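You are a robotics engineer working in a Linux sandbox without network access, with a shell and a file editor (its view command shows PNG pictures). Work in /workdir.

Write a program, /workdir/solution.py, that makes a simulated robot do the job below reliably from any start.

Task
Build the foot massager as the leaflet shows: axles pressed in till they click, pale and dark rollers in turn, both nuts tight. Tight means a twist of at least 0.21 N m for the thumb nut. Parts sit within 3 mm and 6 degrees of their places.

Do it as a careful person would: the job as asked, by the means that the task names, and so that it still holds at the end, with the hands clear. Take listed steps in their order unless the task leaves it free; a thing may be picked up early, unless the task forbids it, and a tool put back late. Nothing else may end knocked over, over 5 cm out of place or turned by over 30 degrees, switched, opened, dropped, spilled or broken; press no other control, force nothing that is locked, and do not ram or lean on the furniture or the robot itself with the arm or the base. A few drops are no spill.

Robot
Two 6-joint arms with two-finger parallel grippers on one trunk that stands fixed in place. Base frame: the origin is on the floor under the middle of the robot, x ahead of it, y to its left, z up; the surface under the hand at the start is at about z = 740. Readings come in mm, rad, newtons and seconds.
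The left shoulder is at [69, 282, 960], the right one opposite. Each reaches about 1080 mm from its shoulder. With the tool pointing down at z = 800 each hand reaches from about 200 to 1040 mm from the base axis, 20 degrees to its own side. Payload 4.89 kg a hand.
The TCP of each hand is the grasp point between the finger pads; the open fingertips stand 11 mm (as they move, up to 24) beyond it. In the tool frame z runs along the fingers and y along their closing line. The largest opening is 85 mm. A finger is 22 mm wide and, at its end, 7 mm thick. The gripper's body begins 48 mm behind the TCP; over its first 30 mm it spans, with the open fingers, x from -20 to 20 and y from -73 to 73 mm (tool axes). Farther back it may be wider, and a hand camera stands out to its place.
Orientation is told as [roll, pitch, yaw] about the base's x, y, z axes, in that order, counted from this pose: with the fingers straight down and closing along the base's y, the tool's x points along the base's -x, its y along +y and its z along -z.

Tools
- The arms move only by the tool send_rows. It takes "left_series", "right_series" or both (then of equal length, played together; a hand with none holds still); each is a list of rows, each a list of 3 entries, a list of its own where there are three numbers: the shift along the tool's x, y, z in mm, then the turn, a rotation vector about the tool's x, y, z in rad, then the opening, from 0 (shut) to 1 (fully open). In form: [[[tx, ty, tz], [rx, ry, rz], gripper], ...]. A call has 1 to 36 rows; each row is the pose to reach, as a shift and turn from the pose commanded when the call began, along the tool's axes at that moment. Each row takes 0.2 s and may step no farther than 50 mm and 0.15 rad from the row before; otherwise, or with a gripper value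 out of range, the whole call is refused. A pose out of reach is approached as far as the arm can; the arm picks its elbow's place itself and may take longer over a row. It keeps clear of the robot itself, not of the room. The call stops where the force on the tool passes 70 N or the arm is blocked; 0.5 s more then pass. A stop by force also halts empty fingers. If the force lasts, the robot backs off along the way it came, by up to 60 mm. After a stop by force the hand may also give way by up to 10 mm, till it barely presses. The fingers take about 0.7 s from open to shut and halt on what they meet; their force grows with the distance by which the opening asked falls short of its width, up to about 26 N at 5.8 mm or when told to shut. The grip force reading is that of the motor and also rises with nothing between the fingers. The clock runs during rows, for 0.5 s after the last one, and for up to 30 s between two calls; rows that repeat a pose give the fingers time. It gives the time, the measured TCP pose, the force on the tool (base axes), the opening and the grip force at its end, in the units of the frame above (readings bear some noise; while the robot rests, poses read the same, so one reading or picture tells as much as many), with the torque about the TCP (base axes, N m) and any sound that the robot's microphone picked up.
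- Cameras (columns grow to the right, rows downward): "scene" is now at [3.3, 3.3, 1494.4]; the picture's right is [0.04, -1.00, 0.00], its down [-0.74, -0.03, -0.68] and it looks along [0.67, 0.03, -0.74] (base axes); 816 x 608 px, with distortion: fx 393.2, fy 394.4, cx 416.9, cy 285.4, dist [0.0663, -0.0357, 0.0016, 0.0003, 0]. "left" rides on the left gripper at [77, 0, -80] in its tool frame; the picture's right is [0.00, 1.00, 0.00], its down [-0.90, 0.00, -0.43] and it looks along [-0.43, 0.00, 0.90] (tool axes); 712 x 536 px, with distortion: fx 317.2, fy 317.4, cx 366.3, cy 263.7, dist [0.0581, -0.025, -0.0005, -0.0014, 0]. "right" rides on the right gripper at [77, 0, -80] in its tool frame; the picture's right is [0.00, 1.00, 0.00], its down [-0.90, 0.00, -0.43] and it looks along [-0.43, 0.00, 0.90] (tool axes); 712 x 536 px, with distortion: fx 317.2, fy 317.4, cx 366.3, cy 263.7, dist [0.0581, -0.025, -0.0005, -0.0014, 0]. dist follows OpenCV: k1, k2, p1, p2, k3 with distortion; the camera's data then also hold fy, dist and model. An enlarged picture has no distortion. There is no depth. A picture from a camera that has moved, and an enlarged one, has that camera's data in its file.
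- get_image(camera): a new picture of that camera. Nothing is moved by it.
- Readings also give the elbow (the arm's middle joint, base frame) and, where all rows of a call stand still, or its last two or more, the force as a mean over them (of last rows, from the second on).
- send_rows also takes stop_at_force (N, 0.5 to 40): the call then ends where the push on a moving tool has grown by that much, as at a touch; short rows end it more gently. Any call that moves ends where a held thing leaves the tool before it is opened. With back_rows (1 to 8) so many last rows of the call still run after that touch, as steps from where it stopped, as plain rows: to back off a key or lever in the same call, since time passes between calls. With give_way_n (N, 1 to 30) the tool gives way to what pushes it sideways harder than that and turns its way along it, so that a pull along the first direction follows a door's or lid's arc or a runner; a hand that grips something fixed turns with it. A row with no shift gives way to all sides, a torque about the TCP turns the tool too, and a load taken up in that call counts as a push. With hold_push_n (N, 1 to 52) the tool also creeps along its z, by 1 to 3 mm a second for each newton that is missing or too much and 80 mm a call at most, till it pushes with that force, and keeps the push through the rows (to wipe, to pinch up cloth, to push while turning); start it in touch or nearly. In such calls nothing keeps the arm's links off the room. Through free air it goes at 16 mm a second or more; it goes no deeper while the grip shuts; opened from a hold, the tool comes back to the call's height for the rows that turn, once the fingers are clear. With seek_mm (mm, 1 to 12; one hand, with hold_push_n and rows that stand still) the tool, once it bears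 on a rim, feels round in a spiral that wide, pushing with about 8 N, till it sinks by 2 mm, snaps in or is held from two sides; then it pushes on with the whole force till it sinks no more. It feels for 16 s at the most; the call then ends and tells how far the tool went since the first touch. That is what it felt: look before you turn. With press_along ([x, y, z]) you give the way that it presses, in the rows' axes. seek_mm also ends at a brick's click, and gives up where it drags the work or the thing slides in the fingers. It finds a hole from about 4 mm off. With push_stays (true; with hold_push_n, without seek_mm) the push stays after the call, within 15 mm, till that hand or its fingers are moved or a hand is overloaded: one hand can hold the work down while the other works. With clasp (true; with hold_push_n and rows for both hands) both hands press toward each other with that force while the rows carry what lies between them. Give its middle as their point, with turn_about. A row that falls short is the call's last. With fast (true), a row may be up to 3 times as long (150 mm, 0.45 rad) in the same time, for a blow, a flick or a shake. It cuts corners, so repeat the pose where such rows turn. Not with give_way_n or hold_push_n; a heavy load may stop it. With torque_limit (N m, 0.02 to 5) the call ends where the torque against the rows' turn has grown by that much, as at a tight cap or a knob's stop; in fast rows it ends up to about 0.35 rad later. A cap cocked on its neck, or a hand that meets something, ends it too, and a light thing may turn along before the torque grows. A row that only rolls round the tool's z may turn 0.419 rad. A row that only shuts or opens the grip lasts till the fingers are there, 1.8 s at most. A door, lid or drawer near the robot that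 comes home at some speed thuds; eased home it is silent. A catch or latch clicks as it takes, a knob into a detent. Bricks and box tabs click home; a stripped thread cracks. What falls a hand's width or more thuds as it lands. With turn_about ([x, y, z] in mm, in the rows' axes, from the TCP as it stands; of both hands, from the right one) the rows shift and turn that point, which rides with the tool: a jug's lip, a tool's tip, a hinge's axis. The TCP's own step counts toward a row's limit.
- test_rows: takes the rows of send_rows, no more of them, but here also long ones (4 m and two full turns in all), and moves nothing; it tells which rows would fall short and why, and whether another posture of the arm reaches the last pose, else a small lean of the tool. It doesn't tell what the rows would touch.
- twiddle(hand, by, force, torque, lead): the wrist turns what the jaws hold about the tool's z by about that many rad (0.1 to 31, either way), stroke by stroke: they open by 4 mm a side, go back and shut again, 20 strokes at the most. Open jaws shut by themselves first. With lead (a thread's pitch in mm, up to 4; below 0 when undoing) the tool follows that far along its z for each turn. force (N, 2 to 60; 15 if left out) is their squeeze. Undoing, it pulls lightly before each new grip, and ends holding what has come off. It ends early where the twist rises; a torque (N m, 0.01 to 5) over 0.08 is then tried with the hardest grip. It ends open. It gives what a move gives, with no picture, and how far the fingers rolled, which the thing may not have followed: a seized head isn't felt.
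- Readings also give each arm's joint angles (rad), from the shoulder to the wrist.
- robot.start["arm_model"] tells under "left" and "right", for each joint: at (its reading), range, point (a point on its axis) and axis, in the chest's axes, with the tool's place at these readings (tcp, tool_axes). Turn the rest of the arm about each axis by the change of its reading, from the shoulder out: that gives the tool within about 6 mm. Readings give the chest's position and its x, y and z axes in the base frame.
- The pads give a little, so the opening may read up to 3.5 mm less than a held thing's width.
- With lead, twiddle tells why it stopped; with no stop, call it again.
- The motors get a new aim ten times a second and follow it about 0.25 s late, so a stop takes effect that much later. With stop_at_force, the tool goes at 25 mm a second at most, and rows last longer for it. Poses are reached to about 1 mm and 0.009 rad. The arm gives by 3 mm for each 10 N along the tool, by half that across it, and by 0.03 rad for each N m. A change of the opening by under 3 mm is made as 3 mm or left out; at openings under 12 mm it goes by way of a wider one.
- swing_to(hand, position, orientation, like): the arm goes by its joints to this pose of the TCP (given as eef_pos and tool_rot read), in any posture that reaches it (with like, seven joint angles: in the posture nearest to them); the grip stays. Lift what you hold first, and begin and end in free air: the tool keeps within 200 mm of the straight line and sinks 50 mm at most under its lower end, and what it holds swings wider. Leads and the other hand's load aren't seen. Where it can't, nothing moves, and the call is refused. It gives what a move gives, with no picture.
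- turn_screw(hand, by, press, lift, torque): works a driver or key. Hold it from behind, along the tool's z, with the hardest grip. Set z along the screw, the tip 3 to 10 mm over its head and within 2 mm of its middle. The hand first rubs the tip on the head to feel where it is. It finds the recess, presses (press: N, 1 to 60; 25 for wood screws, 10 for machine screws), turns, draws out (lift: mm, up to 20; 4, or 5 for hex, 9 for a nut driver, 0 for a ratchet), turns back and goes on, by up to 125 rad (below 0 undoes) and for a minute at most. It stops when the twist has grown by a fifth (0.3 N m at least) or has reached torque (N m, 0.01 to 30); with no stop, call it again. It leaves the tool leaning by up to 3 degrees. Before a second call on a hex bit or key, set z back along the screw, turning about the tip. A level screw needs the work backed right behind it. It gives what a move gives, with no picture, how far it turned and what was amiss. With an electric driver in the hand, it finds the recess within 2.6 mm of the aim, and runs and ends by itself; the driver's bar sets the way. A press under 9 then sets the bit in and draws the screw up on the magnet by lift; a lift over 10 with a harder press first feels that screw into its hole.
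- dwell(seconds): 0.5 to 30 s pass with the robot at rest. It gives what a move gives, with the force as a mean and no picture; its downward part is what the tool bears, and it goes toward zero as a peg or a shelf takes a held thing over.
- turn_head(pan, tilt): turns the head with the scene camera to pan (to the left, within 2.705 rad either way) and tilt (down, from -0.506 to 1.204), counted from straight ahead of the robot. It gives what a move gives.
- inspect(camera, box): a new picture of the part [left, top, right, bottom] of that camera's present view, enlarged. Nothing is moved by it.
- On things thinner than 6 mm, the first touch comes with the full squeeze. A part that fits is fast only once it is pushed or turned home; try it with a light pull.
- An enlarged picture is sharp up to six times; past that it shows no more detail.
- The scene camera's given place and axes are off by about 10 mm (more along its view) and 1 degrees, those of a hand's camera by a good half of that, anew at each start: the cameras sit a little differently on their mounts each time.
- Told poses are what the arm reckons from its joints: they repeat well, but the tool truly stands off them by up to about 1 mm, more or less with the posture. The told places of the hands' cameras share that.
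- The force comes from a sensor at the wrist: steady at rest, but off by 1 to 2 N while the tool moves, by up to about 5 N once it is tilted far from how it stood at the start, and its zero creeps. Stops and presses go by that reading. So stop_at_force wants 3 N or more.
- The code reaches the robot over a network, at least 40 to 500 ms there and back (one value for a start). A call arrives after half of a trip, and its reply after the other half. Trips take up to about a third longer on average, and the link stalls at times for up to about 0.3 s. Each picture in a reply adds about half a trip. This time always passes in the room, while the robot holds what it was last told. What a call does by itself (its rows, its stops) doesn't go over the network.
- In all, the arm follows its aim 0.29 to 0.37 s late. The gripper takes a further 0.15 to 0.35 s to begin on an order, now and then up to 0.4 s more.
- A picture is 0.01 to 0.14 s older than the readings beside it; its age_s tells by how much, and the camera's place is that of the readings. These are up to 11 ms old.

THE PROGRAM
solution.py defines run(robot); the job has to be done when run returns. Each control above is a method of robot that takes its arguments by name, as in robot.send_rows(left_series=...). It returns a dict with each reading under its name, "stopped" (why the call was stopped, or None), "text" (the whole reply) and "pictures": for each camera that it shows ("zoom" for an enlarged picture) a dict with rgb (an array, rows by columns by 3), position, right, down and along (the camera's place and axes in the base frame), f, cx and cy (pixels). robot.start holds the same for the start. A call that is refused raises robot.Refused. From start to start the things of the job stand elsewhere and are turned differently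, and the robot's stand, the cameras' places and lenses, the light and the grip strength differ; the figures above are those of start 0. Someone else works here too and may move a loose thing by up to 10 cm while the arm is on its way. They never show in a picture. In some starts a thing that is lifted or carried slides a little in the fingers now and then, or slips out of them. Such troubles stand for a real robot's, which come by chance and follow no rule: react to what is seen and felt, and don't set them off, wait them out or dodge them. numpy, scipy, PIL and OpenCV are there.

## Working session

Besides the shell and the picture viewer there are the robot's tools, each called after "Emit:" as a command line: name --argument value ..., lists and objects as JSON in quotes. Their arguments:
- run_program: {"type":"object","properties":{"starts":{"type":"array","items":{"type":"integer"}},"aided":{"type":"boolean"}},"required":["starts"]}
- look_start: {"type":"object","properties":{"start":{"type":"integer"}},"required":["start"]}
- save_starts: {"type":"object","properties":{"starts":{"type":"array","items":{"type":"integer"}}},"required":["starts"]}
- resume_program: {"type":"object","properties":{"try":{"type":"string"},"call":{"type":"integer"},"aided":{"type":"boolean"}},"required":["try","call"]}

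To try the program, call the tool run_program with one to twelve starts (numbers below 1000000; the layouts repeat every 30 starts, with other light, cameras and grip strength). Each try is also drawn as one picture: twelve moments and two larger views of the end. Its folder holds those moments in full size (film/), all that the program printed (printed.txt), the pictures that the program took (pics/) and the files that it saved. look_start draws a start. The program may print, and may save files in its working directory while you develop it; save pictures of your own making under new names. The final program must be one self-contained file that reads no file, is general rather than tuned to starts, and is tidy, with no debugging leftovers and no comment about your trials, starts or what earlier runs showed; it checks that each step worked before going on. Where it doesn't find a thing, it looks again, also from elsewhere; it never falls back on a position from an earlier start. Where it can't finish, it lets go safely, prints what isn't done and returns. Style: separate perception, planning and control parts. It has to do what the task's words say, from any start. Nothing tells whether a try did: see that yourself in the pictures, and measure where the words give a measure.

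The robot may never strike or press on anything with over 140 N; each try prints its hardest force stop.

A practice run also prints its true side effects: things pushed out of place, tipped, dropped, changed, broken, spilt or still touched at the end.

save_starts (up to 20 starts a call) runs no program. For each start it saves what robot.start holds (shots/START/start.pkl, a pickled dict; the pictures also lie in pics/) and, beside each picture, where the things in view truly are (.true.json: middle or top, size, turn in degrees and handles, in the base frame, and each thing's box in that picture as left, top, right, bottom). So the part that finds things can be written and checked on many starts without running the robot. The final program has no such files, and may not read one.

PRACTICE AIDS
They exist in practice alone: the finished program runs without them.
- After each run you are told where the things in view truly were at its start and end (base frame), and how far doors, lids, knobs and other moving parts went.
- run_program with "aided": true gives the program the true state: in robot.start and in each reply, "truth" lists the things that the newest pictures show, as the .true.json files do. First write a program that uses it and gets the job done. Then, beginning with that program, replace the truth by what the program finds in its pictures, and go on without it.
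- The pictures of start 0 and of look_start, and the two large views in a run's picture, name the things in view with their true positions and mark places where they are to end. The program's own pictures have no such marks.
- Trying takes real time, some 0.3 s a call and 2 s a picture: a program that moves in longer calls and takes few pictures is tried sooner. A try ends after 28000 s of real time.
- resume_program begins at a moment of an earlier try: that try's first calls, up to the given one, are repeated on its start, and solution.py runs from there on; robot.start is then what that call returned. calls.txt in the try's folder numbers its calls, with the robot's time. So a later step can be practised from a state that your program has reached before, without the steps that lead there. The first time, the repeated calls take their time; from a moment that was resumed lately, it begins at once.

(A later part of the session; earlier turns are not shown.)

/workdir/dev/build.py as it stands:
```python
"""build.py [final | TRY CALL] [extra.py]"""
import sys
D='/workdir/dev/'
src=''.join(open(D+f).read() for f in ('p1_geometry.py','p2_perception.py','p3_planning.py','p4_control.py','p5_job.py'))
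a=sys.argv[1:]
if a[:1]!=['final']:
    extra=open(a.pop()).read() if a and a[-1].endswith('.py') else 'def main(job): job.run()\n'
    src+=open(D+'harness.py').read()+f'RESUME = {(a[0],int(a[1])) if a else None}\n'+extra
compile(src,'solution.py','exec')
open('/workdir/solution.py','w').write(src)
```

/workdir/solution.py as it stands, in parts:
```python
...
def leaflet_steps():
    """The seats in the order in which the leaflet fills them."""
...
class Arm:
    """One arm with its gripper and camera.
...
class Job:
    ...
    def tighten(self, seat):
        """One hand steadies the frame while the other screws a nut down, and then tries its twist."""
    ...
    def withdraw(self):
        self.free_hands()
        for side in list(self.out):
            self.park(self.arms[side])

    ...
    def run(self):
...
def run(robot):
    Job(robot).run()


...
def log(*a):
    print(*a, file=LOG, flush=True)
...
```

Emit:
run_program --starts '[12,13,14,15]'

```text
start 12: the program ran to its end; ended at 1675 s after 488 calls; force stops 0; side effects: none; picture: runs/019_start12/film.png
truly, at the start (base frame, mm): rod rail middle [710.0, -15.0, 816.0], turned -88.0 degrees; pale roller middle [587.0, 382.0, 760.0], turned 87.0 degrees; dark roller middle [680.0, -235.0, 760.0], turned -90.0 degrees; pale roller middle [602.0, -235.0, 760.0], turned -90.0 degrees; dark roller middle [680.0, 355.0, 760.0], turned -90.0 degrees; pale roller middle [602.0, 275.0, 760.0], turned -90.0 degrees; dark roller middle [664.0, -318.0, 760.0], turned 6.0 degrees; pale roller middle [602.0, -315.0, 760.0], turned -90.0 degrees; dark roller middle [680.0, 275.0, 760.0], turned -90.0 degrees; pale roller middle [619.0, 182.0, 760.0], turned 5.0 degrees; dark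 roller middle [817.0, -320.0, 756.0], turned 68.0 degrees; pale roller middle [602.0, -395.0, 760.0], turned -90.0 degrees; dark roller middle [680.0, 195.0, 760.0], turned -90.0 degrees; spacer sleeve middle [760.0, -220.0, 799.0], turned -90.0 degrees; spacer sleeve middle [760.0, -280.0, 799.0], turned -90.0 degrees; drilled rail middle [605.0, -24.0, 749.0], turned -82.0 degrees
truly, at the end (base frame, mm): rod rail middle [711.0, -17.0, 816.0], turned -88.0 degrees; pale roller middle [711.0, -17.0, 797.0], turned -20.0 degrees; dark roller middle [710.0, -17.0, 821.0], turned 2.0 degrees; pale roller middle [712.0, -70.0, 821.0], turned -1.0 degrees; dark roller middle [709.0, 34.0, 797.0], turned 176.0 degrees; pale roller middle [709.0, 35.0, 773.0], turned -179.0 degrees; dark roller middle [713.0, -69.0, 845.0], turned 89.0 degrees; pale roller middle [709.0, 35.0, 821.0], turned -2.0 degrees; dark roller middle [712.0, -70.0, 797.0], turned -176.0 degrees; pale roller middle [713.0, -70.0, 773.0], turned 4.0 degrees; dark roller middle [709.0, 35.0, 845.0], turned 159.0 degrees; pale roller middle [711.0, -17.0, 845.0], turned 16.0 degrees; dark roller middle [711.0, -18.0, 773.0], turned -158.0 degrees; spacer sleeve middle [714.0, -126.0, 809.0], turned -3.0 degrees; spacer sleeve middle [708.0, 90.0, 809.0], turned -3.0 degrees; drilled rail middle [711.0, -17.0, 869.0], turned -88.0 degrees
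Setback: the pale roller is no longer where it was.
The foot massager is built and both nuts are tight.

start 13: the program ran to its end; ended at 1621 s after 478 calls; force stops 0; side effects: none; picture: runs/019_start13/film.png
truly, at the start (base frame, mm): rod rail middle [710.0, -29.0, 816.0], turned -83.0 degrees; pale roller middle [602.0, 355.0, 760.0], turned -90.0 degrees; dark roller middle [677.0, -242.0, 760.0], turned -90.0 degrees; pale roller middle [571.0, -215.0, 760.0], turned 52.0 degrees; dark roller middle [716.0, 384.0, 760.0], turned -178.0 degrees; pale roller middle [602.0, 275.0, 760.0], turned -90.0 degrees; dark roller middle [678.0, -322.0, 760.0], turned -90.0 degrees; pale roller middle [588.0, -334.0, 760.0], turned 54.0 degrees; dark roller middle [709.0, 310.0, 760.0], turned -152.0 degrees; pale roller middle [614.0, 176.0, 760.0], turned -43.0 degrees; dark roller middle [709.0, -387.0, 760.0], turned -91.0 degrees; pale roller middle [600.0, -402.0, 760.0], turned -90.0 degrees; dark roller middle [680.0, 195.0, 760.0], turned -90.0 degrees; spacer sleeve middle [757.0, -226.0, 799.0], turned -90.0 degrees; spacer sleeve middle [757.0, -286.0, 799.0], turned -90.0 degrees; drilled rail middle [593.0, -9.0, 749.0], turned -100.0 degrees
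truly, at the end (base frame, mm): rod rail middle [711.0, -28.0, 816.0], turned -84.0 degrees; pale roller middle [711.0, -29.0, 797.0], turned 175.0 degrees; dark roller middle [711.0, -29.0, 821.0], turned -6.0 degrees; pale roller middle [716.0, -80.0, 821.0], turned 133.0 degrees; dark roller middle [705.0, 23.0, 797.0], turned 98.0 degrees; pale roller middle [706.0, 23.0, 773.0], turned -173.0 degrees; dark roller middle [716.0, -80.0, 845.0], turned 23.0 degrees; pale roller middle [706.0, 23.0, 821.0], turned -170.0 degrees; dark roller middle [716.0, -80.0, 797.0], turned 132.0 degrees; pale roller middle [716.0, -80.0, 773.0], turned -118.0 degrees; dark roller middle [706.0, 24.0, 845.0], turned 8.0 degrees; pale roller middle [711.0, -29.0, 845.0], turned 22.0 degrees; dark roller middle [711.0, -28.0, 773.0], turned -160.0 degrees; spacer sleeve middle [722.0, -136.0, 809.0], turned -2.0 degrees; spacer sleeve middle [701.0, 79.0, 809.0], turned 9.0 degrees; drilled rail middle [712.0, -28.0, 869.0], turned -84.0 degrees
The foot massager is built and both nuts are tight.

start 14: the program ran to its end; ended at 1607 s after 554 calls; force stops 0; side effects: none; picture: runs/019_start14/film.png
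truly, at the start (base frame, mm): rod rail middle [679.0, 28.0, 816.0], turned -91.0 degrees; pale roller middle [557.0, 421.0, 760.0], turned -91.0 degrees; dark roller middle [630.0, -185.0, 760.0], turned -90.0 degrees; pale roller middle [520.0, -195.0, 760.0], turned -10.0 degrees; dark roller middle [656.0, 432.0, 760.0], turned -134.0 degrees; pale roller middle [556.0, 341.0, 760.0], turned -91.0 degrees; dark roller middle [773.0, -324.0, 752.0], turned 98.0 degrees; pale roller middle [552.0, -265.0, 760.0], turned -90.0 degrees; dark roller middle [628.0, 313.0, 760.0], turned -90.0 degrees; pale roller middle [527.0, 244.0, 760.0], turned 112.0 degrees; dark roller middle [639.0, -339.0, 760.0], turned 44.0 degrees; pale roller middle [530.0, -344.0, 760.0], turned -130.0 degrees; dark roller middle [665.0, 248.0, 760.0], turned -3.0 degrees; spacer sleeve middle [710.0, -170.0, 799.0], turned -90.0 degrees; spacer sleeve middle [710.0, -230.0, 799.0], turned -90.0 degrees; drilled rail middle [561.0, 19.0, 749.0], turned -84.0 degrees
truly, at the end (base frame, mm): rod rail middle [679.0, 27.0, 816.0], turned -91.0 degrees; pale roller middle [680.0, 26.0, 797.0], turned 161.0 degrees; dark roller middle [680.0, 27.0, 821.0], turned -18.0 degrees; pale roller middle [679.0, -25.0, 821.0], turned 59.0 degrees; dark roller middle [681.0, 79.0, 797.0], turned 117.0 degrees; pale roller middle [680.0, 78.0, 773.0], turned 159.0 degrees; dark roller middle [680.0, 79.0, 845.0], turned -128.0 degrees; pale roller middle [680.0, 79.0, 821.0], turned -1.0 degrees; dark roller middle [679.0, -26.0, 797.0], turned 163.0 degrees; pale roller middle [679.0, -26.0, 773.0], turned 13.0 degrees; dark roller middle [679.0, -25.0, 845.0], turned 132.0 degrees; pale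 roller middle [680.0, 26.0, 845.0], turned -27.0 degrees; dark roller middle [680.0, 26.0, 773.0], turned -93.0 degrees; spacer sleeve middle [678.0, -81.0, 809.0], turned -15.0 degrees; spacer sleeve middle [681.0, 135.0, 809.0], turned -19.0 degrees; drilled rail middle [680.0, 26.0, 869.0], turned -90.0 degrees
Setback: the axle is not in the hand.
The foot massager is built and both nuts are tight.

start 15: the program ran to its end; ended at 1694 s after 496 calls; force stops 0; side effects: none; picture: runs/019_start15/film.png
truly, at the start (base frame, mm): rod rail middle [704.0, -7.0, 816.0], turned -96.0 degrees; pale roller middle [584.0, 357.0, 760.0], turned 79.0 degrees; dark roller middle [680.0, -235.0, 760.0], turned -90.0 degrees; pale roller middle [578.0, -216.0, 760.0], turned -36.0 degrees; dark roller middle [707.0, 358.0, 760.0], turned 74.0 degrees; pale roller middle [603.0, 288.0, 760.0], turned -91.0 degrees; dark roller middle [751.0, -328.0, 760.0], turned -167.0 degrees; pale roller middle [602.0, -315.0, 760.0], turned -90.0 degrees; dark roller middle [705.0, 280.0, 760.0], turned -174.0 degrees; pale roller middle [572.0, 183.0, 760.0], turned 45.0 degrees; dark roller middle [680.0, -395.0, 760.0], turned -90.0 degrees; pale roller middle [602.0, -417.0, 760.0], turned -61.0 degrees; dark roller middle [706.0, 206.0, 760.0], turned 18.0 degrees; spacer sleeve middle [760.0, -220.0, 799.0], turned -90.0 degrees; spacer sleeve middle [760.0, -280.0, 799.0], turned -90.0 degrees; drilled rail middle [581.0, 2.0, 749.0], turned -110.0 degrees
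truly, at the end (base frame, mm): rod rail middle [705.0, -8.0, 816.0], turned -96.0 degrees; pale roller middle [705.0, -8.0, 797.0], turned -27.0 degrees; dark roller middle [705.0, -7.0, 821.0], turned -8.0 degrees; pale roller middle [701.0, -59.0, 821.0], turned 47.0 degrees; dark roller middle [699.0, -60.0, 797.0], turned -2.0 degrees; pale roller middle [710.0, 44.0, 773.0], turned -163.0 degrees; dark roller middle [711.0, 45.0, 845.0], turned -125.0 degrees; pale roller middle [711.0, 44.0, 821.0], turned 5.0 degrees; dark roller middle [710.0, 44.0, 797.0], turned 88.0 degrees; pale roller middle [700.0, -59.0, 773.0], turned -44.0 degrees; dark roller middle [700.0, -59.0, 845.0], turned 5.0 degrees; pale roller middle [705.0, -8.0, 845.0], turned 49.0 degrees; dark roller middle [705.0, -7.0, 773.0], turned -64.0 degrees; spacer sleeve middle [695.0, -115.0, 809.0], turned -17.0 degrees; spacer sleeve middle [716.0, 100.0, 809.0], turned -7.0 degrees; drilled rail middle [705.0, -8.0, 869.0], turned -95.0 degrees
Setback: the dark roller is no longer where it was.
The foot massager is built and both nuts are tight.
```

```bash
cd /workdir; for s in 12 13 14 15; do echo "--- $s"; grep -E 'SETBACK|ERROR|thud|crack|END|recover|torque' runs/019_start$s/log.txt | cut -c1-260; done
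```

```text
--- 12
!! SETBACK the pale roller is no longer where it was
== recover right pale roller of layer 1 (call 101, t 302.7)
  #396 1084.2 twid r n0 {'by': 4.9, 'force': 15.0, 'torque': 0.06, 'lead': 1.25} [714.2, -123.2, 913.3] [0.0, 0.0, -0.15] F [-0.8, -0.1, 0.5] M 0.02 w 48.0 0.1  {'fingers rolled': 4.904, 'strokes': 3}
  #413 1151.8 twid r n0 {'by': 4.9, 'force': 15.0, 'torque': 0.32, 'lead': 1.25} [714.1, -122.8, 909.9] [-0.005, 0.003, -0.14] F [-0.1, -0.3, 0.8] M 0.01 w 46.0 0.0  {'fingers rolled': 4.904, 'strokes': 3}
  #415 1174.6 twid r n0 {'by': 4.9, 'force': 15.0, 'torque': 0.32, 'lead': 1.25} [714.1, -122.9, 909.4] [0.005, 0.002, -1.882] F [-0.4, 0.0, 0.6] M 0.02 w 46.8 0.1  {'fingers rolled': 4.904, 'strokes': 3}
  #417 1206.0 twid r n0 {'by': 4.9, 'force': 15.0, 'torque': 0.32, 'lead': 1.25} [714.9, -123.4, 909.1] [-0.002, -0.004, -0.471] F [-0.1, 0.0, 0.2] M 0.03 w 46.4 0.1  {'fingers rolled': 4.904, 'strokes': 3}
  #419 1228.5 twid r n0 {'by': 4.9, 'force': 15.0, 'torque': 0.32, 'lead': 1.25} [714.5, -124.0, 908.5] [0.007, 0.0, -2.218] F [-0.2, 0.1, 0.8] M 0.01 w 44.9 0.0  {'fingers rolled': 4.904, 'strokes': 3}
  #421 1261.0 twid r n0 {'by': 4.9, 'force': 15.0, 'torque': 0.32, 'lead': 1.25} [714.3, -123.6, 907.8] [0.005, 0.0, -0.803] F [-0.4, -0.1, 0.9] M 0.02 w 44.9 0.2  {'fingers rolled': 4.904, 'strokes': 3}
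  #423 1294.0 twid r n0 {'by': 4.9, 'force': 15.0, 'torque': 0.32, 'lead': 1.25} [714.4, -123.8, 907.3] [0.009, 0.0, 0.606] F [-0.4, -0.4, 0.7] M 0.01 w 44.9 0.1  {'fingers rolled': 4.904, 'strokes': 4}
  #425 1325.8 twid r n0 {'by': 4.9, 'force': 15.0, 'torque': 0.32, 'lead': 1.25} [714.5, -123.9, 906.6] [-0.002, 0.004, -0.6] F [-0.2, 0.1, 0.4] M 0.01 w 45.6 0.1 the twist at the wrist rose to the torque asked for {'fingers rolled': 4.189, 'strokes': 4}
  #427 1329.9 send r n15 {'torque_limit': 0.27} [714.4, -123.9, 906.7] [-0.002, 0.004, -0.604] F [-0.2, -0.2, 0.9] M 0.07 w 30.0 32.3 stopped in row 3 (right hand): the torque grew by the amount asked; the commanded pose is now the measured one 
  #448 1401.7 twid r n0 {'by': 4.9, 'force': 15.0, 'torque': 0.06, 'lead': 1.25} [708.3, 90.7, 912.7] [0.002, 0.0, -0.141] F [-0.6, 0.1, 0.5] M 0.02 w 47.2 0.0  {'fingers rolled': 4.904, 'strokes': 3}
  #463 1468.8 twid l n0 {'by': 4.9, 'force': 15.0, 'torque': 0.32, 'lead': 1.25} [708.2, 90.3, 911.2] [0.009, 0.003, -0.122] F [1.4, 0.3, -0.6] M -0.01 w 48.0 0.1  {'fingers rolled': 4.904, 'strokes': 3}
  #465 1491.3 twid l n0 {'by': 4.9, 'force': 15.0, 'torque': 0.32, 'lead': 1.25} [707.7, 90.7, 910.4] [-0.002, -0.002, -1.868] F [0.5, 0.3, -1.0] M 0.01 w 48.0 0.1  {'fingers rolled': 4.904, 'strokes': 3}
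  #467 1523.4 twid l n0 {'by': 4.9, 'force': 15.0, 'torque': 0.32, 'lead': 1.25} [707.6, 90.3, 909.9] [0.009, -0.005, -0.454] F [0.4, 0.3, -0.5] M 0.0 w 48.0 0.0  {'fingers rolled': 4.904, 'strokes': 3}
  #469 1546.5 twid l n0 {'by': 4.9, 'force': 15.0, 'torque': 0.32, 'lead': 1.25} [708.1, 90.5, 909.0] [-0.007, -0.002, -2.203] F [0.5, -0.1, -0.1] M 0.0 w 48.0 0.1  {'fingers rolled': 4.904, 'strokes': 3}
  #471 1577.9 twid l n0 {'by': 4.9, 'force': 15.0, 'torque': 0.32, 'lead': 1.25} [707.7, 90.5, 908.0] [-0.007, -0.005, -0.794] F [0.9, 0.1, -0.9] M 0.0 w 48.0 0.2  {'fingers rolled': 4.904, 'strokes': 3}
  #473 1602.0 twid l n0 {'by': 4.9, 'force': 15.0, 'torque': 0.32, 'lead': 1.25} [707.6, 90.1, 907.2] [0.0, -0.002, -2.534] F [0.6, 0.6, -0.2] M 0.01 w 48.0 0.0  {'fingers rolled': 4.904, 'strokes': 3}
  #475 1645.4 twid l n0 {'by': 4.9, 'force': 15.0, 'torque': 0.32, 'lead': 1.25} [707.7, 90.5, 906.4] [0.0, -0.007, -0.846] F [0.6, 0.4, -1.0] M 0.0 w 48.0 0.0 the twist at the wrist rose to the torque asked for {'fingers rolled': 4.625, 'strokes': 4}
  #477 1649.5 send l n15 {'torque_limit': 0.27} [707.7, 90.5, 906.5] [0.0, -0.007, -0.864] F [0.2, 0.8, 0.1] M -0.27 w 29.6 31.5 stopped in row 3 (left hand): the torque grew by the amount asked; the commanded pose is now the measured one 
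== END rss 369 cpu 210.72531854
--- 13
  #386 1031.2 twid r n0 {'by': 4.9, 'force': 15.0, 'torque': 0.06, 'lead': 1.25} [723.1, -136.1, 913.2] [-0.01, -0.004, -0.061] F [0.5, 0.0, -0.6] M 0.0 w 44.8 0.0  {'fingers rolled': 4.904, 'strokes': 3}
  #403 1097.5 twid r n0 {'by': 4.9, 'force': 15.0, 'torque': 0.32, 'lead': 1.25} [723.3, -136.5, 908.7] [-0.001, -0.002, -0.063] F [-0.1, 0.2, -0.5] M 0.0 w 46.8 0.0  {'fingers rolled': 4.904, 'strokes': 3}
  #405 1119.4 twid r n0 {'by': 4.9, 'force': 15.0, 'torque': 0.32, 'lead': 1.25} [722.8, -137.2, 907.5] [0.0, 0.002, -1.812] F [0.5, -0.3, -0.3] M 0.0 w 46.8 0.1  {'fingers rolled': 4.904, 'strokes': 3}
  #407 1151.1 twid r n0 {'by': 4.9, 'force': 15.0, 'torque': 0.32, 'lead': 1.25} [723.1, -136.3, 906.8] [-0.005, -0.002, -0.401] F [0.5, -0.7, -0.8] M 0.01 w 46.0 0.0  {'fingers rolled': 4.904, 'strokes': 3}
  #409 1174.9 twid r n0 {'by': 4.9, 'force': 15.0, 'torque': 0.32, 'lead': 1.25} [723.1, -136.9, 905.8] [-0.002, -0.001, -2.149] F [0.5, -0.8, -0.6] M 0.01 w 47.2 0.0  {'fingers rolled': 4.904, 'strokes': 3}
  #411 1207.5 twid r n0 {'by': 4.9, 'force': 15.0, 'torque': 0.32, 'lead': 1.25} [723.0, -136.9, 904.9] [0.002, -0.004, -0.738] F [0.2, -0.2, -0.5] M 0.01 w 46.4 0.1  {'fingers rolled': 4.904, 'strokes': 3}
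  #413 1230.4 twid r n0 {'by': 4.9, 'force': 15.0, 'torque': 0.32, 'lead': 1.25} [722.8, -136.9, 903.7] [-0.003, 0.004, -2.485] F [0.5, 0.0, -0.4] M 0.01 w 47.2 0.1  {'fingers rolled': 4.904, 'strokes': 3}
  #415 1271.2 twid r n0 {'by': 4.9, 'force': 15.0, 'torque': 0.32, 'lead': 1.25} [722.4, -136.6, 904.4] [0.0, -0.007, -0.345] F [0.5, 0.2, -0.9] M -0.01 w 46.8 0.1 the twist at the wrist rose to the torque asked for {'fingers rolled': 4.503, 'strokes': 4}
  #417 1274.6 send r n15 {'torque_limit': 0.27} [722.4, -136.6, 904.5] [0.0, -0.007, -0.37] F [0.5, -0.1, -0.6] M -0.21 w 29.6 36.9 stopped in row 3 (right hand): the torque grew by the amount asked; the commanded pose is now the measured one 
  #438 1344.1 twid r n0 {'by': 4.9, 'force': 15.0, 'torque': 0.06, 'lead': 1.25} [699.2, 78.7, 912.7] [-0.002, 0.002, -0.068] F [1.2, -0.1, -0.5] M 0.0 w 44.8 0.0  {'fingers rolled': 4.904, 'strokes': 3}
  #453 1409.9 twid l n0 {'by': 4.9, 'force': 15.0, 'torque': 0.32, 'lead': 1.25} [700.4, 79.0, 911.0] [0.004, -0.005, -0.057] F [-0.5, 0.8, 0.5] M -0.02 w 47.6 0.1  {'fingers rolled': 4.904, 'strokes': 3}
  #455 1432.4 twid l n0 {'by': 4.9, 'force': 15.0, 'torque': 0.32, 'lead': 1.25} [700.4, 79.5, 910.3] [-0.005, -0.002, -1.798] F [-0.4, 0.1, -0.3] M 0.0 w 47.6 0.1  {'fingers rolled': 4.904, 'strokes': 3}
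  #457 1464.5 twid l n0 {'by': 4.9, 'force': 15.0, 'torque': 0.32, 'lead': 1.25} [700.1, 79.1, 909.5] [0.001, -0.002, -0.387] F [-0.3, 0.8, 0.1] M -0.01 w 47.6 0.0  {'fingers rolled': 4.904, 'strokes': 3}
  #459 1487.1 twid l n0 {'by': 4.9, 'force': 15.0, 'torque': 0.32, 'lead': 1.25} [700.6, 79.1, 908.4] [-0.005, 0.0, -2.134] F [-0.4, 1.7, -0.5] M 0.01 w 47.6 0.0  {'fingers rolled': 4.904, 'strokes': 3}
  #461 1518.6 twid l n0 {'by': 4.9, 'force': 15.0, 'torque': 0.32, 'lead': 1.25} [699.8, 79.9, 907.2] [-0.005, -0.009, -0.726] F [-0.8, 0.4, -0.1] M -0.01 w 47.6 0.1  {'fingers rolled': 4.904, 'strokes': 3}
  #463 1541.1 twid l n0 {'by': 4.9, 'force': 15.0, 'torque': 0.32, 'lead': 1.25} [700.1, 79.2, 906.0] [-0.005, -0.006, -2.473] F [-0.3, 0.1, 1.1] M -0.02 w 47.6 0.1  {'fingers rolled': 4.904, 'strokes': 3}
  #465 1592.6 twid l n0 {'by': 4.9, 'force': 15.0, 'torque': 0.32, 'lead': 1.25} [700.2, 79.5, 905.9] [0.0, -0.009, -0.6] F [-0.3, 0.5, -0.2] M -0.01 w 48.0 0.1 the twist at the wrist rose to the torque asked for {'fingers rolled': 4.189, 'strokes': 5}
  #467 1596.6 send l n15 {'torque_limit': 0.27} [700.2, 79.5, 906.0] [0.0, -0.009, -0.614] F [-0.2, 0.4, 0.1] M -0.25 w 29.6 37.3 stopped in row 3 (left hand): the torque grew by the amount asked; the commanded pose is now the measured one 
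== END rss 394 cpu 184.952532718
--- 14
!! SETBACK the axle is not in the hand
== recover right axle (call 50, t 147.4)
  #462 1063.1 twid r n0 {'by': 4.9, 'force': 15.0, 'torque': 0.06, 'lead': 1.25} [679.9, -81.3, 912.6] [0.004, -0.002, -0.178] F [0.0, -0.3, 0.4] M 0.0 w 47.3 0.2  {'fingers rolled': 4.904, 'strokes': 3}
  #479 1123.2 twid r n0 {'by': 4.9, 'force': 15.0, 'torque': 0.32, 'lead': 1.25} [679.9, -81.3, 908.6] [0.0, 0.003, -0.178] F [-0.3, -0.6, 0.5] M 0.01 w 44.7 0.1  {'fingers rolled': 4.904, 'strokes': 3}
  #481 1144.8 twid r n0 {'by': 4.9, 'force': 15.0, 'torque': 0.32, 'lead': 1.25} [679.4, -81.1, 907.9] [0.003, 0.003, -1.92] F [-0.2, -0.1, 0.7] M 0.03 w 44.7 0.0  {'fingers rolled': 4.904, 'strokes': 3}
  #483 1175.2 twid r n0 {'by': 4.9, 'force': 15.0, 'torque': 0.32, 'lead': 1.25} [678.7, -81.4, 907.1] [0.003, 0.0, -0.509] F [-0.1, -0.2, 0.5] M 0.0 w 44.7 0.0  {'fingers rolled': 4.904, 'strokes': 3}
  #485 1196.8 twid r n0 {'by': 4.9, 'force': 15.0, 'torque': 0.32, 'lead': 1.25} [679.9, -80.5, 906.1] [0.005, -0.002, -2.255] F [-0.1, -0.5, 0.4] M -0.03 w 44.7 0.0  {'fingers rolled': 4.904, 'strokes': 3}
  #487 1228.2 twid r n0 {'by': 4.9, 'force': 15.0, 'torque': 0.32, 'lead': 1.25} [679.1, -81.1, 905.4] [0.007, 0.003, -0.847] F [-0.2, -0.2, 0.6] M 0.0 w 44.7 0.1  {'fingers rolled': 4.904, 'strokes': 3}
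  #489 1259.3 twid r n0 {'by': 4.9, 'force': 15.0, 'torque': 0.32, 'lead': 1.25} [679.2, -80.8, 904.0] [0.009, 0.0, 0.567] F [-0.2, 0.1, 0.4] M 0.01 w 44.7 0.2  {'fingers rolled': 4.904, 'strokes': 3}
  #491 1290.4 twid r n0 {'by': 4.9, 'force': 15.0, 'torque': 0.32, 'lead': 1.25} [678.7, -80.5, 904.3] [0.002, -0.002, -0.644] F [-0.1, -0.5, 0.4] M 0.01 w 45.5 0.1 it turns too hard, or the strokes slip, at about 0.28 N m {'fingers rolled': 4.189, 'strokes': 
  #493 1292.9 send r n15 {'torque_limit': 0.27} [678.6, -80.6, 904.3] [0.001, 0.0, -0.655] F [-0.2, -0.6, 0.5] M 0.07 w 29.9 29.0 stopped in row 3 (right hand): the torque grew by the amount asked; the commanded pose is now the measured one 
  #514 1355.7 twid r n0 {'by': 4.9, 'force': 15.0, 'torque': 0.06, 'lead': 1.25} [681.8, 134.7, 915.0] [0.0, -0.002, -0.183] F [-0.2, -0.6, 0.4] M 0.0 w 48.1 0.1  {'fingers rolled': 4.904, 'strokes': 3}
  #529 1415.5 twid l n0 {'by': 4.9, 'force': 15.0, 'torque': 0.32, 'lead': 1.25} [681.6, 133.4, 908.4] [0.002, -0.007, -0.166] F [-0.7, -0.7, 0.2] M 0.0 w 46.3 0.0  {'fingers rolled': 4.904, 'strokes': 3}
  #531 1437.4 twid l n0 {'by': 4.9, 'force': 15.0, 'torque': 0.32, 'lead': 1.25} [681.5, 133.6, 907.7] [0.002, 0.0, -1.911] F [-0.3, -0.2, 0.4] M -0.02 w 46.0 0.1  {'fingers rolled': 4.904, 'strokes': 3}
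  #533 1468.2 twid l n0 {'by': 4.9, 'force': 15.0, 'torque': 0.32, 'lead': 1.25} [680.3, 133.9, 907.7] [0.002, 0.004, -0.499] F [-0.5, -0.7, 0.3] M 0.0 w 44.7 0.1  {'fingers rolled': 4.904, 'strokes': 3}
  #535 1490.0 twid l n0 {'by': 4.9, 'force': 15.0, 'torque': 0.32, 'lead': 1.25} [680.3, 133.3, 907.3] [0.007, 0.004, -2.241] F [-0.2, -0.8, 0.3] M 0.0 w 45.2 0.1  {'fingers rolled': 4.904, 'strokes': 3}
  #537 1520.5 twid l n0 {'by': 4.9, 'force': 15.0, 'torque': 0.32, 'lead': 1.25} [680.9, 133.7, 906.4] [0.003, 0.016, -0.834] F [-0.5, -0.5, 0.5] M 0.02 w 45.2 0.1  {'fingers rolled': 4.904, 'strokes': 3}
  #539 1542.6 twid l n0 {'by': 4.9, 'force': 15.0, 'torque': 0.32, 'lead': 1.25} [680.4, 133.2, 906.0] [0.0, 0.003, -2.578] F [-0.8, -0.6, -0.5] M 0.01 w 45.2 0.1  {'fingers rolled': 4.904, 'strokes': 3}
  #541 1583.4 twid l n0 {'by': 4.9, 'force': 15.0, 'torque': 0.32, 'lead': 1.25} [680.8, 133.3, 905.6] [0.002, 0.002, -0.634] F [0.0, -0.4, 0.3] M 0.01 w 45.5 0.0 it turns too hard, or the strokes slip, at about 0.30 N m {'fingers rolled': 4.189, 'strokes': 4}
  #543 1586.5 send l n15 {'torque_limit': 0.27} [680.8, 133.3, 905.6] [0.0, 0.002, -0.635] F [0.0, -0.4, 0.0] M 0.08 w 29.9 28.8 stopped in row 3 (left hand): the torque grew by the amount asked; the commanded pose is now the measured one 
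== END rss 367 cpu 269.541300303
--- 15
!! SETBACK the dark roller is no longer where it was
== recover right dark roller of layer 2 (call 156, t 435.5)
  #404 1088.8 twid r n0 {'by': 4.9, 'force': 15.0, 'torque': 0.06, 'lead': 1.25} [694.3, -115.3, 914.5] [0.002, 0.003, -0.277] F [0.9, -0.5, -0.2] M -0.01 w 44.9 0.0  {'fingers rolled': 4.904, 'strokes': 3}
  #421 1156.7 twid r n0 {'by': 4.9, 'force': 15.0, 'torque': 0.32, 'lead': 1.25} [694.2, -115.2, 912.9] [0.003, -0.004, -0.271] F [0.1, -1.1, 0.8] M -0.01 w 47.3 0.2  {'fingers rolled': 4.904, 'strokes': 3}
  #423 1179.5 twid r n0 {'by': 4.9, 'force': 15.0, 'torque': 0.32, 'lead': 1.25} [694.7, -115.1, 912.0] [-0.002, 0.002, -2.016] F [0.3, -0.4, 0.4] M -0.02 w 47.3 0.0  {'fingers rolled': 4.904, 'strokes': 3}
  #425 1212.6 twid r n0 {'by': 4.9, 'force': 15.0, 'torque': 0.32, 'lead': 1.25} [694.6, -114.8, 911.1] [0.0, 0.004, -0.602] F [0.1, -0.9, 0.5] M -0.01 w 47.3 0.0  {'fingers rolled': 4.904, 'strokes': 3}
  #427 1235.2 twid r n0 {'by': 4.9, 'force': 15.0, 'torque': 0.32, 'lead': 1.25} [694.6, -114.8, 910.7] [0.006, 0.003, -2.347] F [0.2, -1.1, 0.6] M 0.0 w 47.5 0.1  {'fingers rolled': 4.904, 'strokes': 3}
  #429 1267.7 twid r n0 {'by': 4.9, 'force': 15.0, 'torque': 0.32, 'lead': 1.25} [694.6, -115.0, 910.5] [0.005, -0.002, -0.937] F [-0.3, -0.3, 0.6] M -0.02 w 47.5 0.1  {'fingers rolled': 4.904, 'strokes': 3}
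  #431 1300.5 twid r n0 {'by': 4.9, 'force': 15.0, 'torque': 0.32, 'lead': 1.25} [694.5, -114.8, 909.6] [0.007, 0.009, 0.475] F [0.4, -0.2, -0.2] M -0.01 w 47.5 0.1  {'fingers rolled': 4.904, 'strokes': 3}
  #433 1343.0 twid r n0 {'by': 4.9, 'force': 15.0, 'torque': 0.32, 'lead': 1.25} [694.1, -114.8, 909.9] [0.002, 0.0, -0.7] F [0.8, -0.2, 0.5] M -0.01 w 46.9 0.2 the twist at the wrist rose to the torque asked for {'fingers rolled': 4.276, 'strokes': 5}
  #435 1346.4 send r n15 {'torque_limit': 0.27} [694.2, -114.8, 909.9] [0.002, 0.0, -0.724] F [0.3, -0.3, 0.1] M -0.26 w 29.7 43.1 stopped in row 3 (right hand): the torque grew by the amount asked; the commanded pose is now the measured one 
  #456 1418.9 twid r n0 {'by': 4.9, 'force': 15.0, 'torque': 0.06, 'lead': 1.25} [716.2, 99.8, 915.2] [0.004, -0.007, -0.264] F [-0.3, 0.1, 0.1] M 0.0 w 44.9 0.2  {'fingers rolled': 4.904, 'strokes': 3}
  #471 1486.0 twid l n0 {'by': 4.9, 'force': 15.0, 'torque': 0.32, 'lead': 1.25} [716.1, 99.6, 908.8] [0.0, 0.009, -0.264] F [-0.5, -0.8, 1.1] M 0.0 w 46.9 0.1  {'fingers rolled': 4.904, 'strokes': 3}
  #473 1509.2 twid l n0 {'by': 4.9, 'force': 15.0, 'torque': 0.32, 'lead': 1.25} [716.4, 99.6, 908.0] [0.0, -0.002, -2.01] F [-0.4, -0.5, 0.8] M 0.01 w 46.0 0.1  {'fingers rolled': 4.904, 'strokes': 3}
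  #475 1541.7 twid l n0 {'by': 4.9, 'force': 15.0, 'torque': 0.32, 'lead': 1.25} [715.6, 99.5, 907.5] [0.004, 0.006, -0.597] F [-0.6, -0.4, 0.8] M 0.01 w 46.0 0.0  {'fingers rolled': 4.904, 'strokes': 3}
  #477 1564.8 twid l n0 {'by': 4.9, 'force': 15.0, 'torque': 0.32, 'lead': 1.25} [714.8, 99.5, 907.0] [0.005, -0.004, -2.337] F [-0.4, -0.3, 0.6] M 0.0 w 46.4 0.0  {'fingers rolled': 4.904, 'strokes': 3}
  #479 1596.9 twid l n0 {'by': 4.9, 'force': 15.0, 'torque': 0.32, 'lead': 1.25} [715.3, 99.6, 906.5] [0.007, 0.003, -0.93] F [-0.9, -0.7, 0.7] M 0.0 w 47.3 0.1  {'fingers rolled': 4.904, 'strokes': 3}
  #481 1619.7 twid l n0 {'by': 4.9, 'force': 15.0, 'torque': 0.32, 'lead': 1.25} [714.7, 99.5, 906.2] [0.009, 0.002, -2.67] F [-0.4, -0.4, 0.7] M 0.0 w 47.5 0.0  {'fingers rolled': 4.904, 'strokes': 3}
  #483 1664.4 twid l n0 {'by': 4.9, 'force': 15.0, 'torque': 0.32, 'lead': 1.25} [716.1, 99.4, 906.4] [0.007, -0.003, -0.733] F [-0.7, -0.7, 0.7] M -0.01 w 46.9 0.1 the twist at the wrist rose to the torque asked for {'fingers rolled': 4.503, 'strokes': 4}
  #485 1668.3 send l n15 {'torque_limit': 0.27} [716.1, 99.4, 906.4] [0.005, -0.004, -0.749] F [-0.7, -0.4, 0.8] M -0.21 w 29.7 42.7 stopped in row 3 (left hand): the torque grew by the amount asked; the commanded pose is now the measured one 
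== END rss 393 cpu 196.455516307
```

View /workdir/runs/019_start14/film.png

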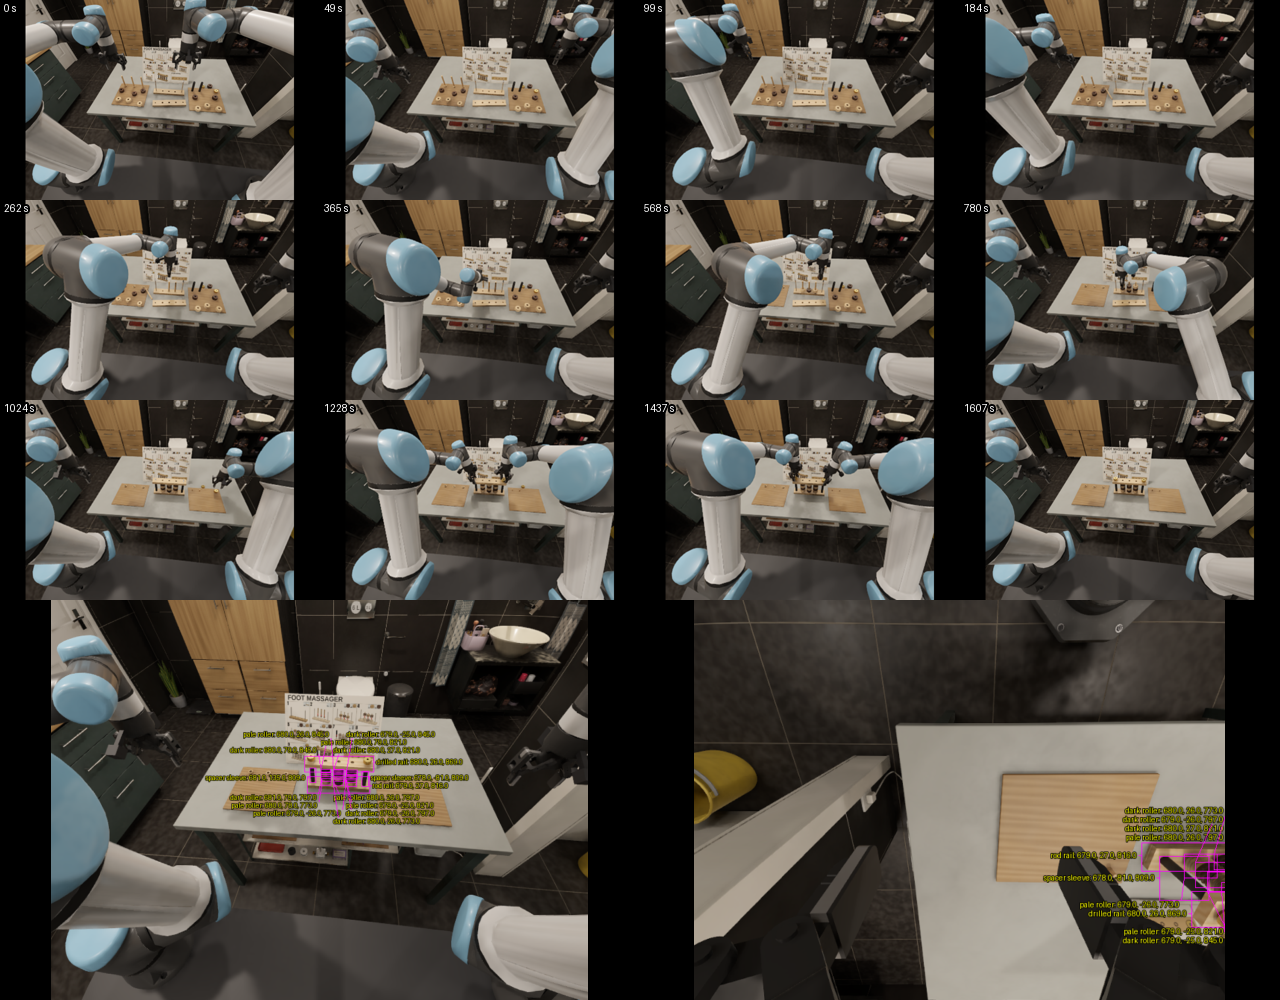

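```bash
cd /workdir; for s in 12 13 14 15; do echo "--- $s snaps: $(grep -c snap runs/019_start$s/log.txt)"; grep -E "heard" runs/019_start$s/log.txt | cut -c1-40,150-330; grep -E 'find_parts' runs/019_start$s/log.txt | tail -n +6 | cut -c1-260; grep -B4 SETBACK runs/019_start$s/log.txt | cut -c1-220; done; head -c 1500 runs/019_start12/printed.txt; ls runs/019_start12
```

```text
--- 12 snaps: 3
  #55 184.9 send l n8 {'stop_at_force': 
  #74 231.0 send l n8 {'stop_at_force': 
  #93 278.6 send l n8 {'stop_at_force': 
    find_parts 1.3s dark roller up=True want 3: [([681.0, 354.0, 760.0], 0), ([680.0, 195.0, 760.0], 0), ([680.0, 274.0, 760.0], 0)]
    find_parts 1.0s pale roller up=True want 3: [([617.0, 212.0, 760.0], 0), ([603.0, 274.0, 760.0], 0), ([588.0, 382.0, 760.0], 0)]
  #99 296.1 send l n12  [618.9, 181.4, 948.5] [0.0, 0.0, -0.139] F [0.8, 0.4, 0.8] M 0.01 w 56.6 0.2  
  #100 302.7 send l n27 {'stop_at_force': 6.0} [619.1, 181.2, 821.6] [0.002, 0.002, -0.141] F [0.4, 0.9, 0.4] M 0.03 w 56.6 0.2  
  #101 look d[-0.18 -0.43 -0.34] r[ 1.1   0.33 -5.43]
    confirm_part 0.1s pale roller [619.48 181.35 760.02] t0 None
!! SETBACK the pale roller is no longer where it was
--- 13 snaps: 3
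  #56 176.4 send l n8 {'stop_at_force': '}
  #75 216.5 send l n8 {'stop_at_force': '}
  #95 279.3 send l n9 {'stop_at_force': 
--- 14 snaps: 3
  #77 216.6 send l n8 {'stop_at_force': 
  #96 256.1 send l n8 {'stop_at_force': }
  #153 372.8 send l n10 {'stop_at_force'}
    find_parts 1.6s dark roller up=True want 3: [([657.0, 431.0, 758.0], 0), ([628.0, 312.0, 757.0], 0), ([665.0, 246.0, 757.0], 0)]
    find_parts 1.2s pale roller up=True want 3: [([527.0, 242.0, 757.0], 0), ([556.0, 340.0, 757.0], 0), ([558.0, 420.0, 757.0], 0)]
    find_parts 2.7s axle up=True want 3: [([715.0, 418.0, 809.0], 0), ([714.0, 337.0, 809.0], 0)]
    find_parts 7.4s axle up=False want 1: [([641.0, 192.0, 749.0], 97)]
  #48 142.1 send l n1  [712.6, 257.6, 869.3] [0.0, 0.0, 0.017] F [-0.8, -0.4, 0.5] M 0.03 w 12.0 28.5  
    plan_placements 0.3s (-1.58 0 0.4) (-1.32 0 0.5) (-1.84 0 0.8)
    plan_placements 0.3s (-1.58 0 0.4) (-1.32 0 0.5) (-1.84 0 0.8)
  #50 147.4 send l n22  [705.2, 189.1, 922.2] [0.002, -0.002, -0.351] F [-0.3, 0.0, -0.4] M 0.0 w 0.0 23.6 stopped in row 9 (left hand): the held thing left the tool; the commanded pose is now the measured one 
!! SETBACK the axle is not in the hand
--- 15 snaps: 3
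  #56 187.0 send l n8 {'stop_at_force': }
  #75 232.7 send l n8 {'stop_at_force': 
  #94 278.9 send l n8 {'stop_at_force': }
    find_parts 1.4s dark roller up=True want 2: [([707.0, 358.0, 758.0], 0), ([630.0, 333.0, 759.0], 0)]
    find_parts 0.8s pale roller up=True want 1: [([584.0, 357.0, 759.0], 0)]
  #154 428.9 send l n13  [704.1, 280.4, 949.0] [0.0, -0.003, -0.04] F [-0.4, -0.8, 0.5] M 0.0 w 56.3 0.1  
  #155 435.5 send l n27 {'stop_at_force': 6.0} [704.7, 280.2, 821.4] [0.002, -0.002, -0.04] F [-0.6, -0.4, 0.6] M 0.0 w 56.3 0.0  
  #156 look d[0.63 0.21 0.94] r[ 1.21 -2.85 -2.85]
    confirm_part 0.1s dark roller [704.04 280.28 758.75] t0 None
!! SETBACK the dark roller is no longer where it was
Setback: the pale roller is no longer where it was.
The foot massager is built and both nuts are tight.
calls.txt
film
film.png
log.txt
pics
printed.txt
solution.py
state
```

```bash
cd /workdir; cat > dev/m5.py <<'E'
def main(job):
    job.run()
    seat = leaflet_steps()[-2]
    if seat in job.secured:
        log('== RECHECK first nut')
        Arm.twiddle = lambda s, torque: True
        try:
            job.tighten(seat); print('first nut still tight')
        except Setback as e:
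            print('RECHECK:', e)
        job.withdraw()
E
python3 dev/build.py dev/m5.py; tail -n 12 solution.py; head -n 5 runs/019_start12/calls.txt | cut -c1-300
```

```text
RESUME = None
def main(job):
    job.run()
    seat = leaflet_steps()[-2]
    if seat in job.secured:
        log('== RECHECK first nut')
        Arm.twiddle = lambda s, torque: True
        try:
            job.tighten(seat); print('first nut still tight')
        except Setback as e:
            print('RECHECK:', e)
        job.withdraw()
1 5.4 s send_rows
2 7.8 s send_rows
3 14.4 s send_rows
4 14.9 s get_image
5 18.4 s send_rows
```

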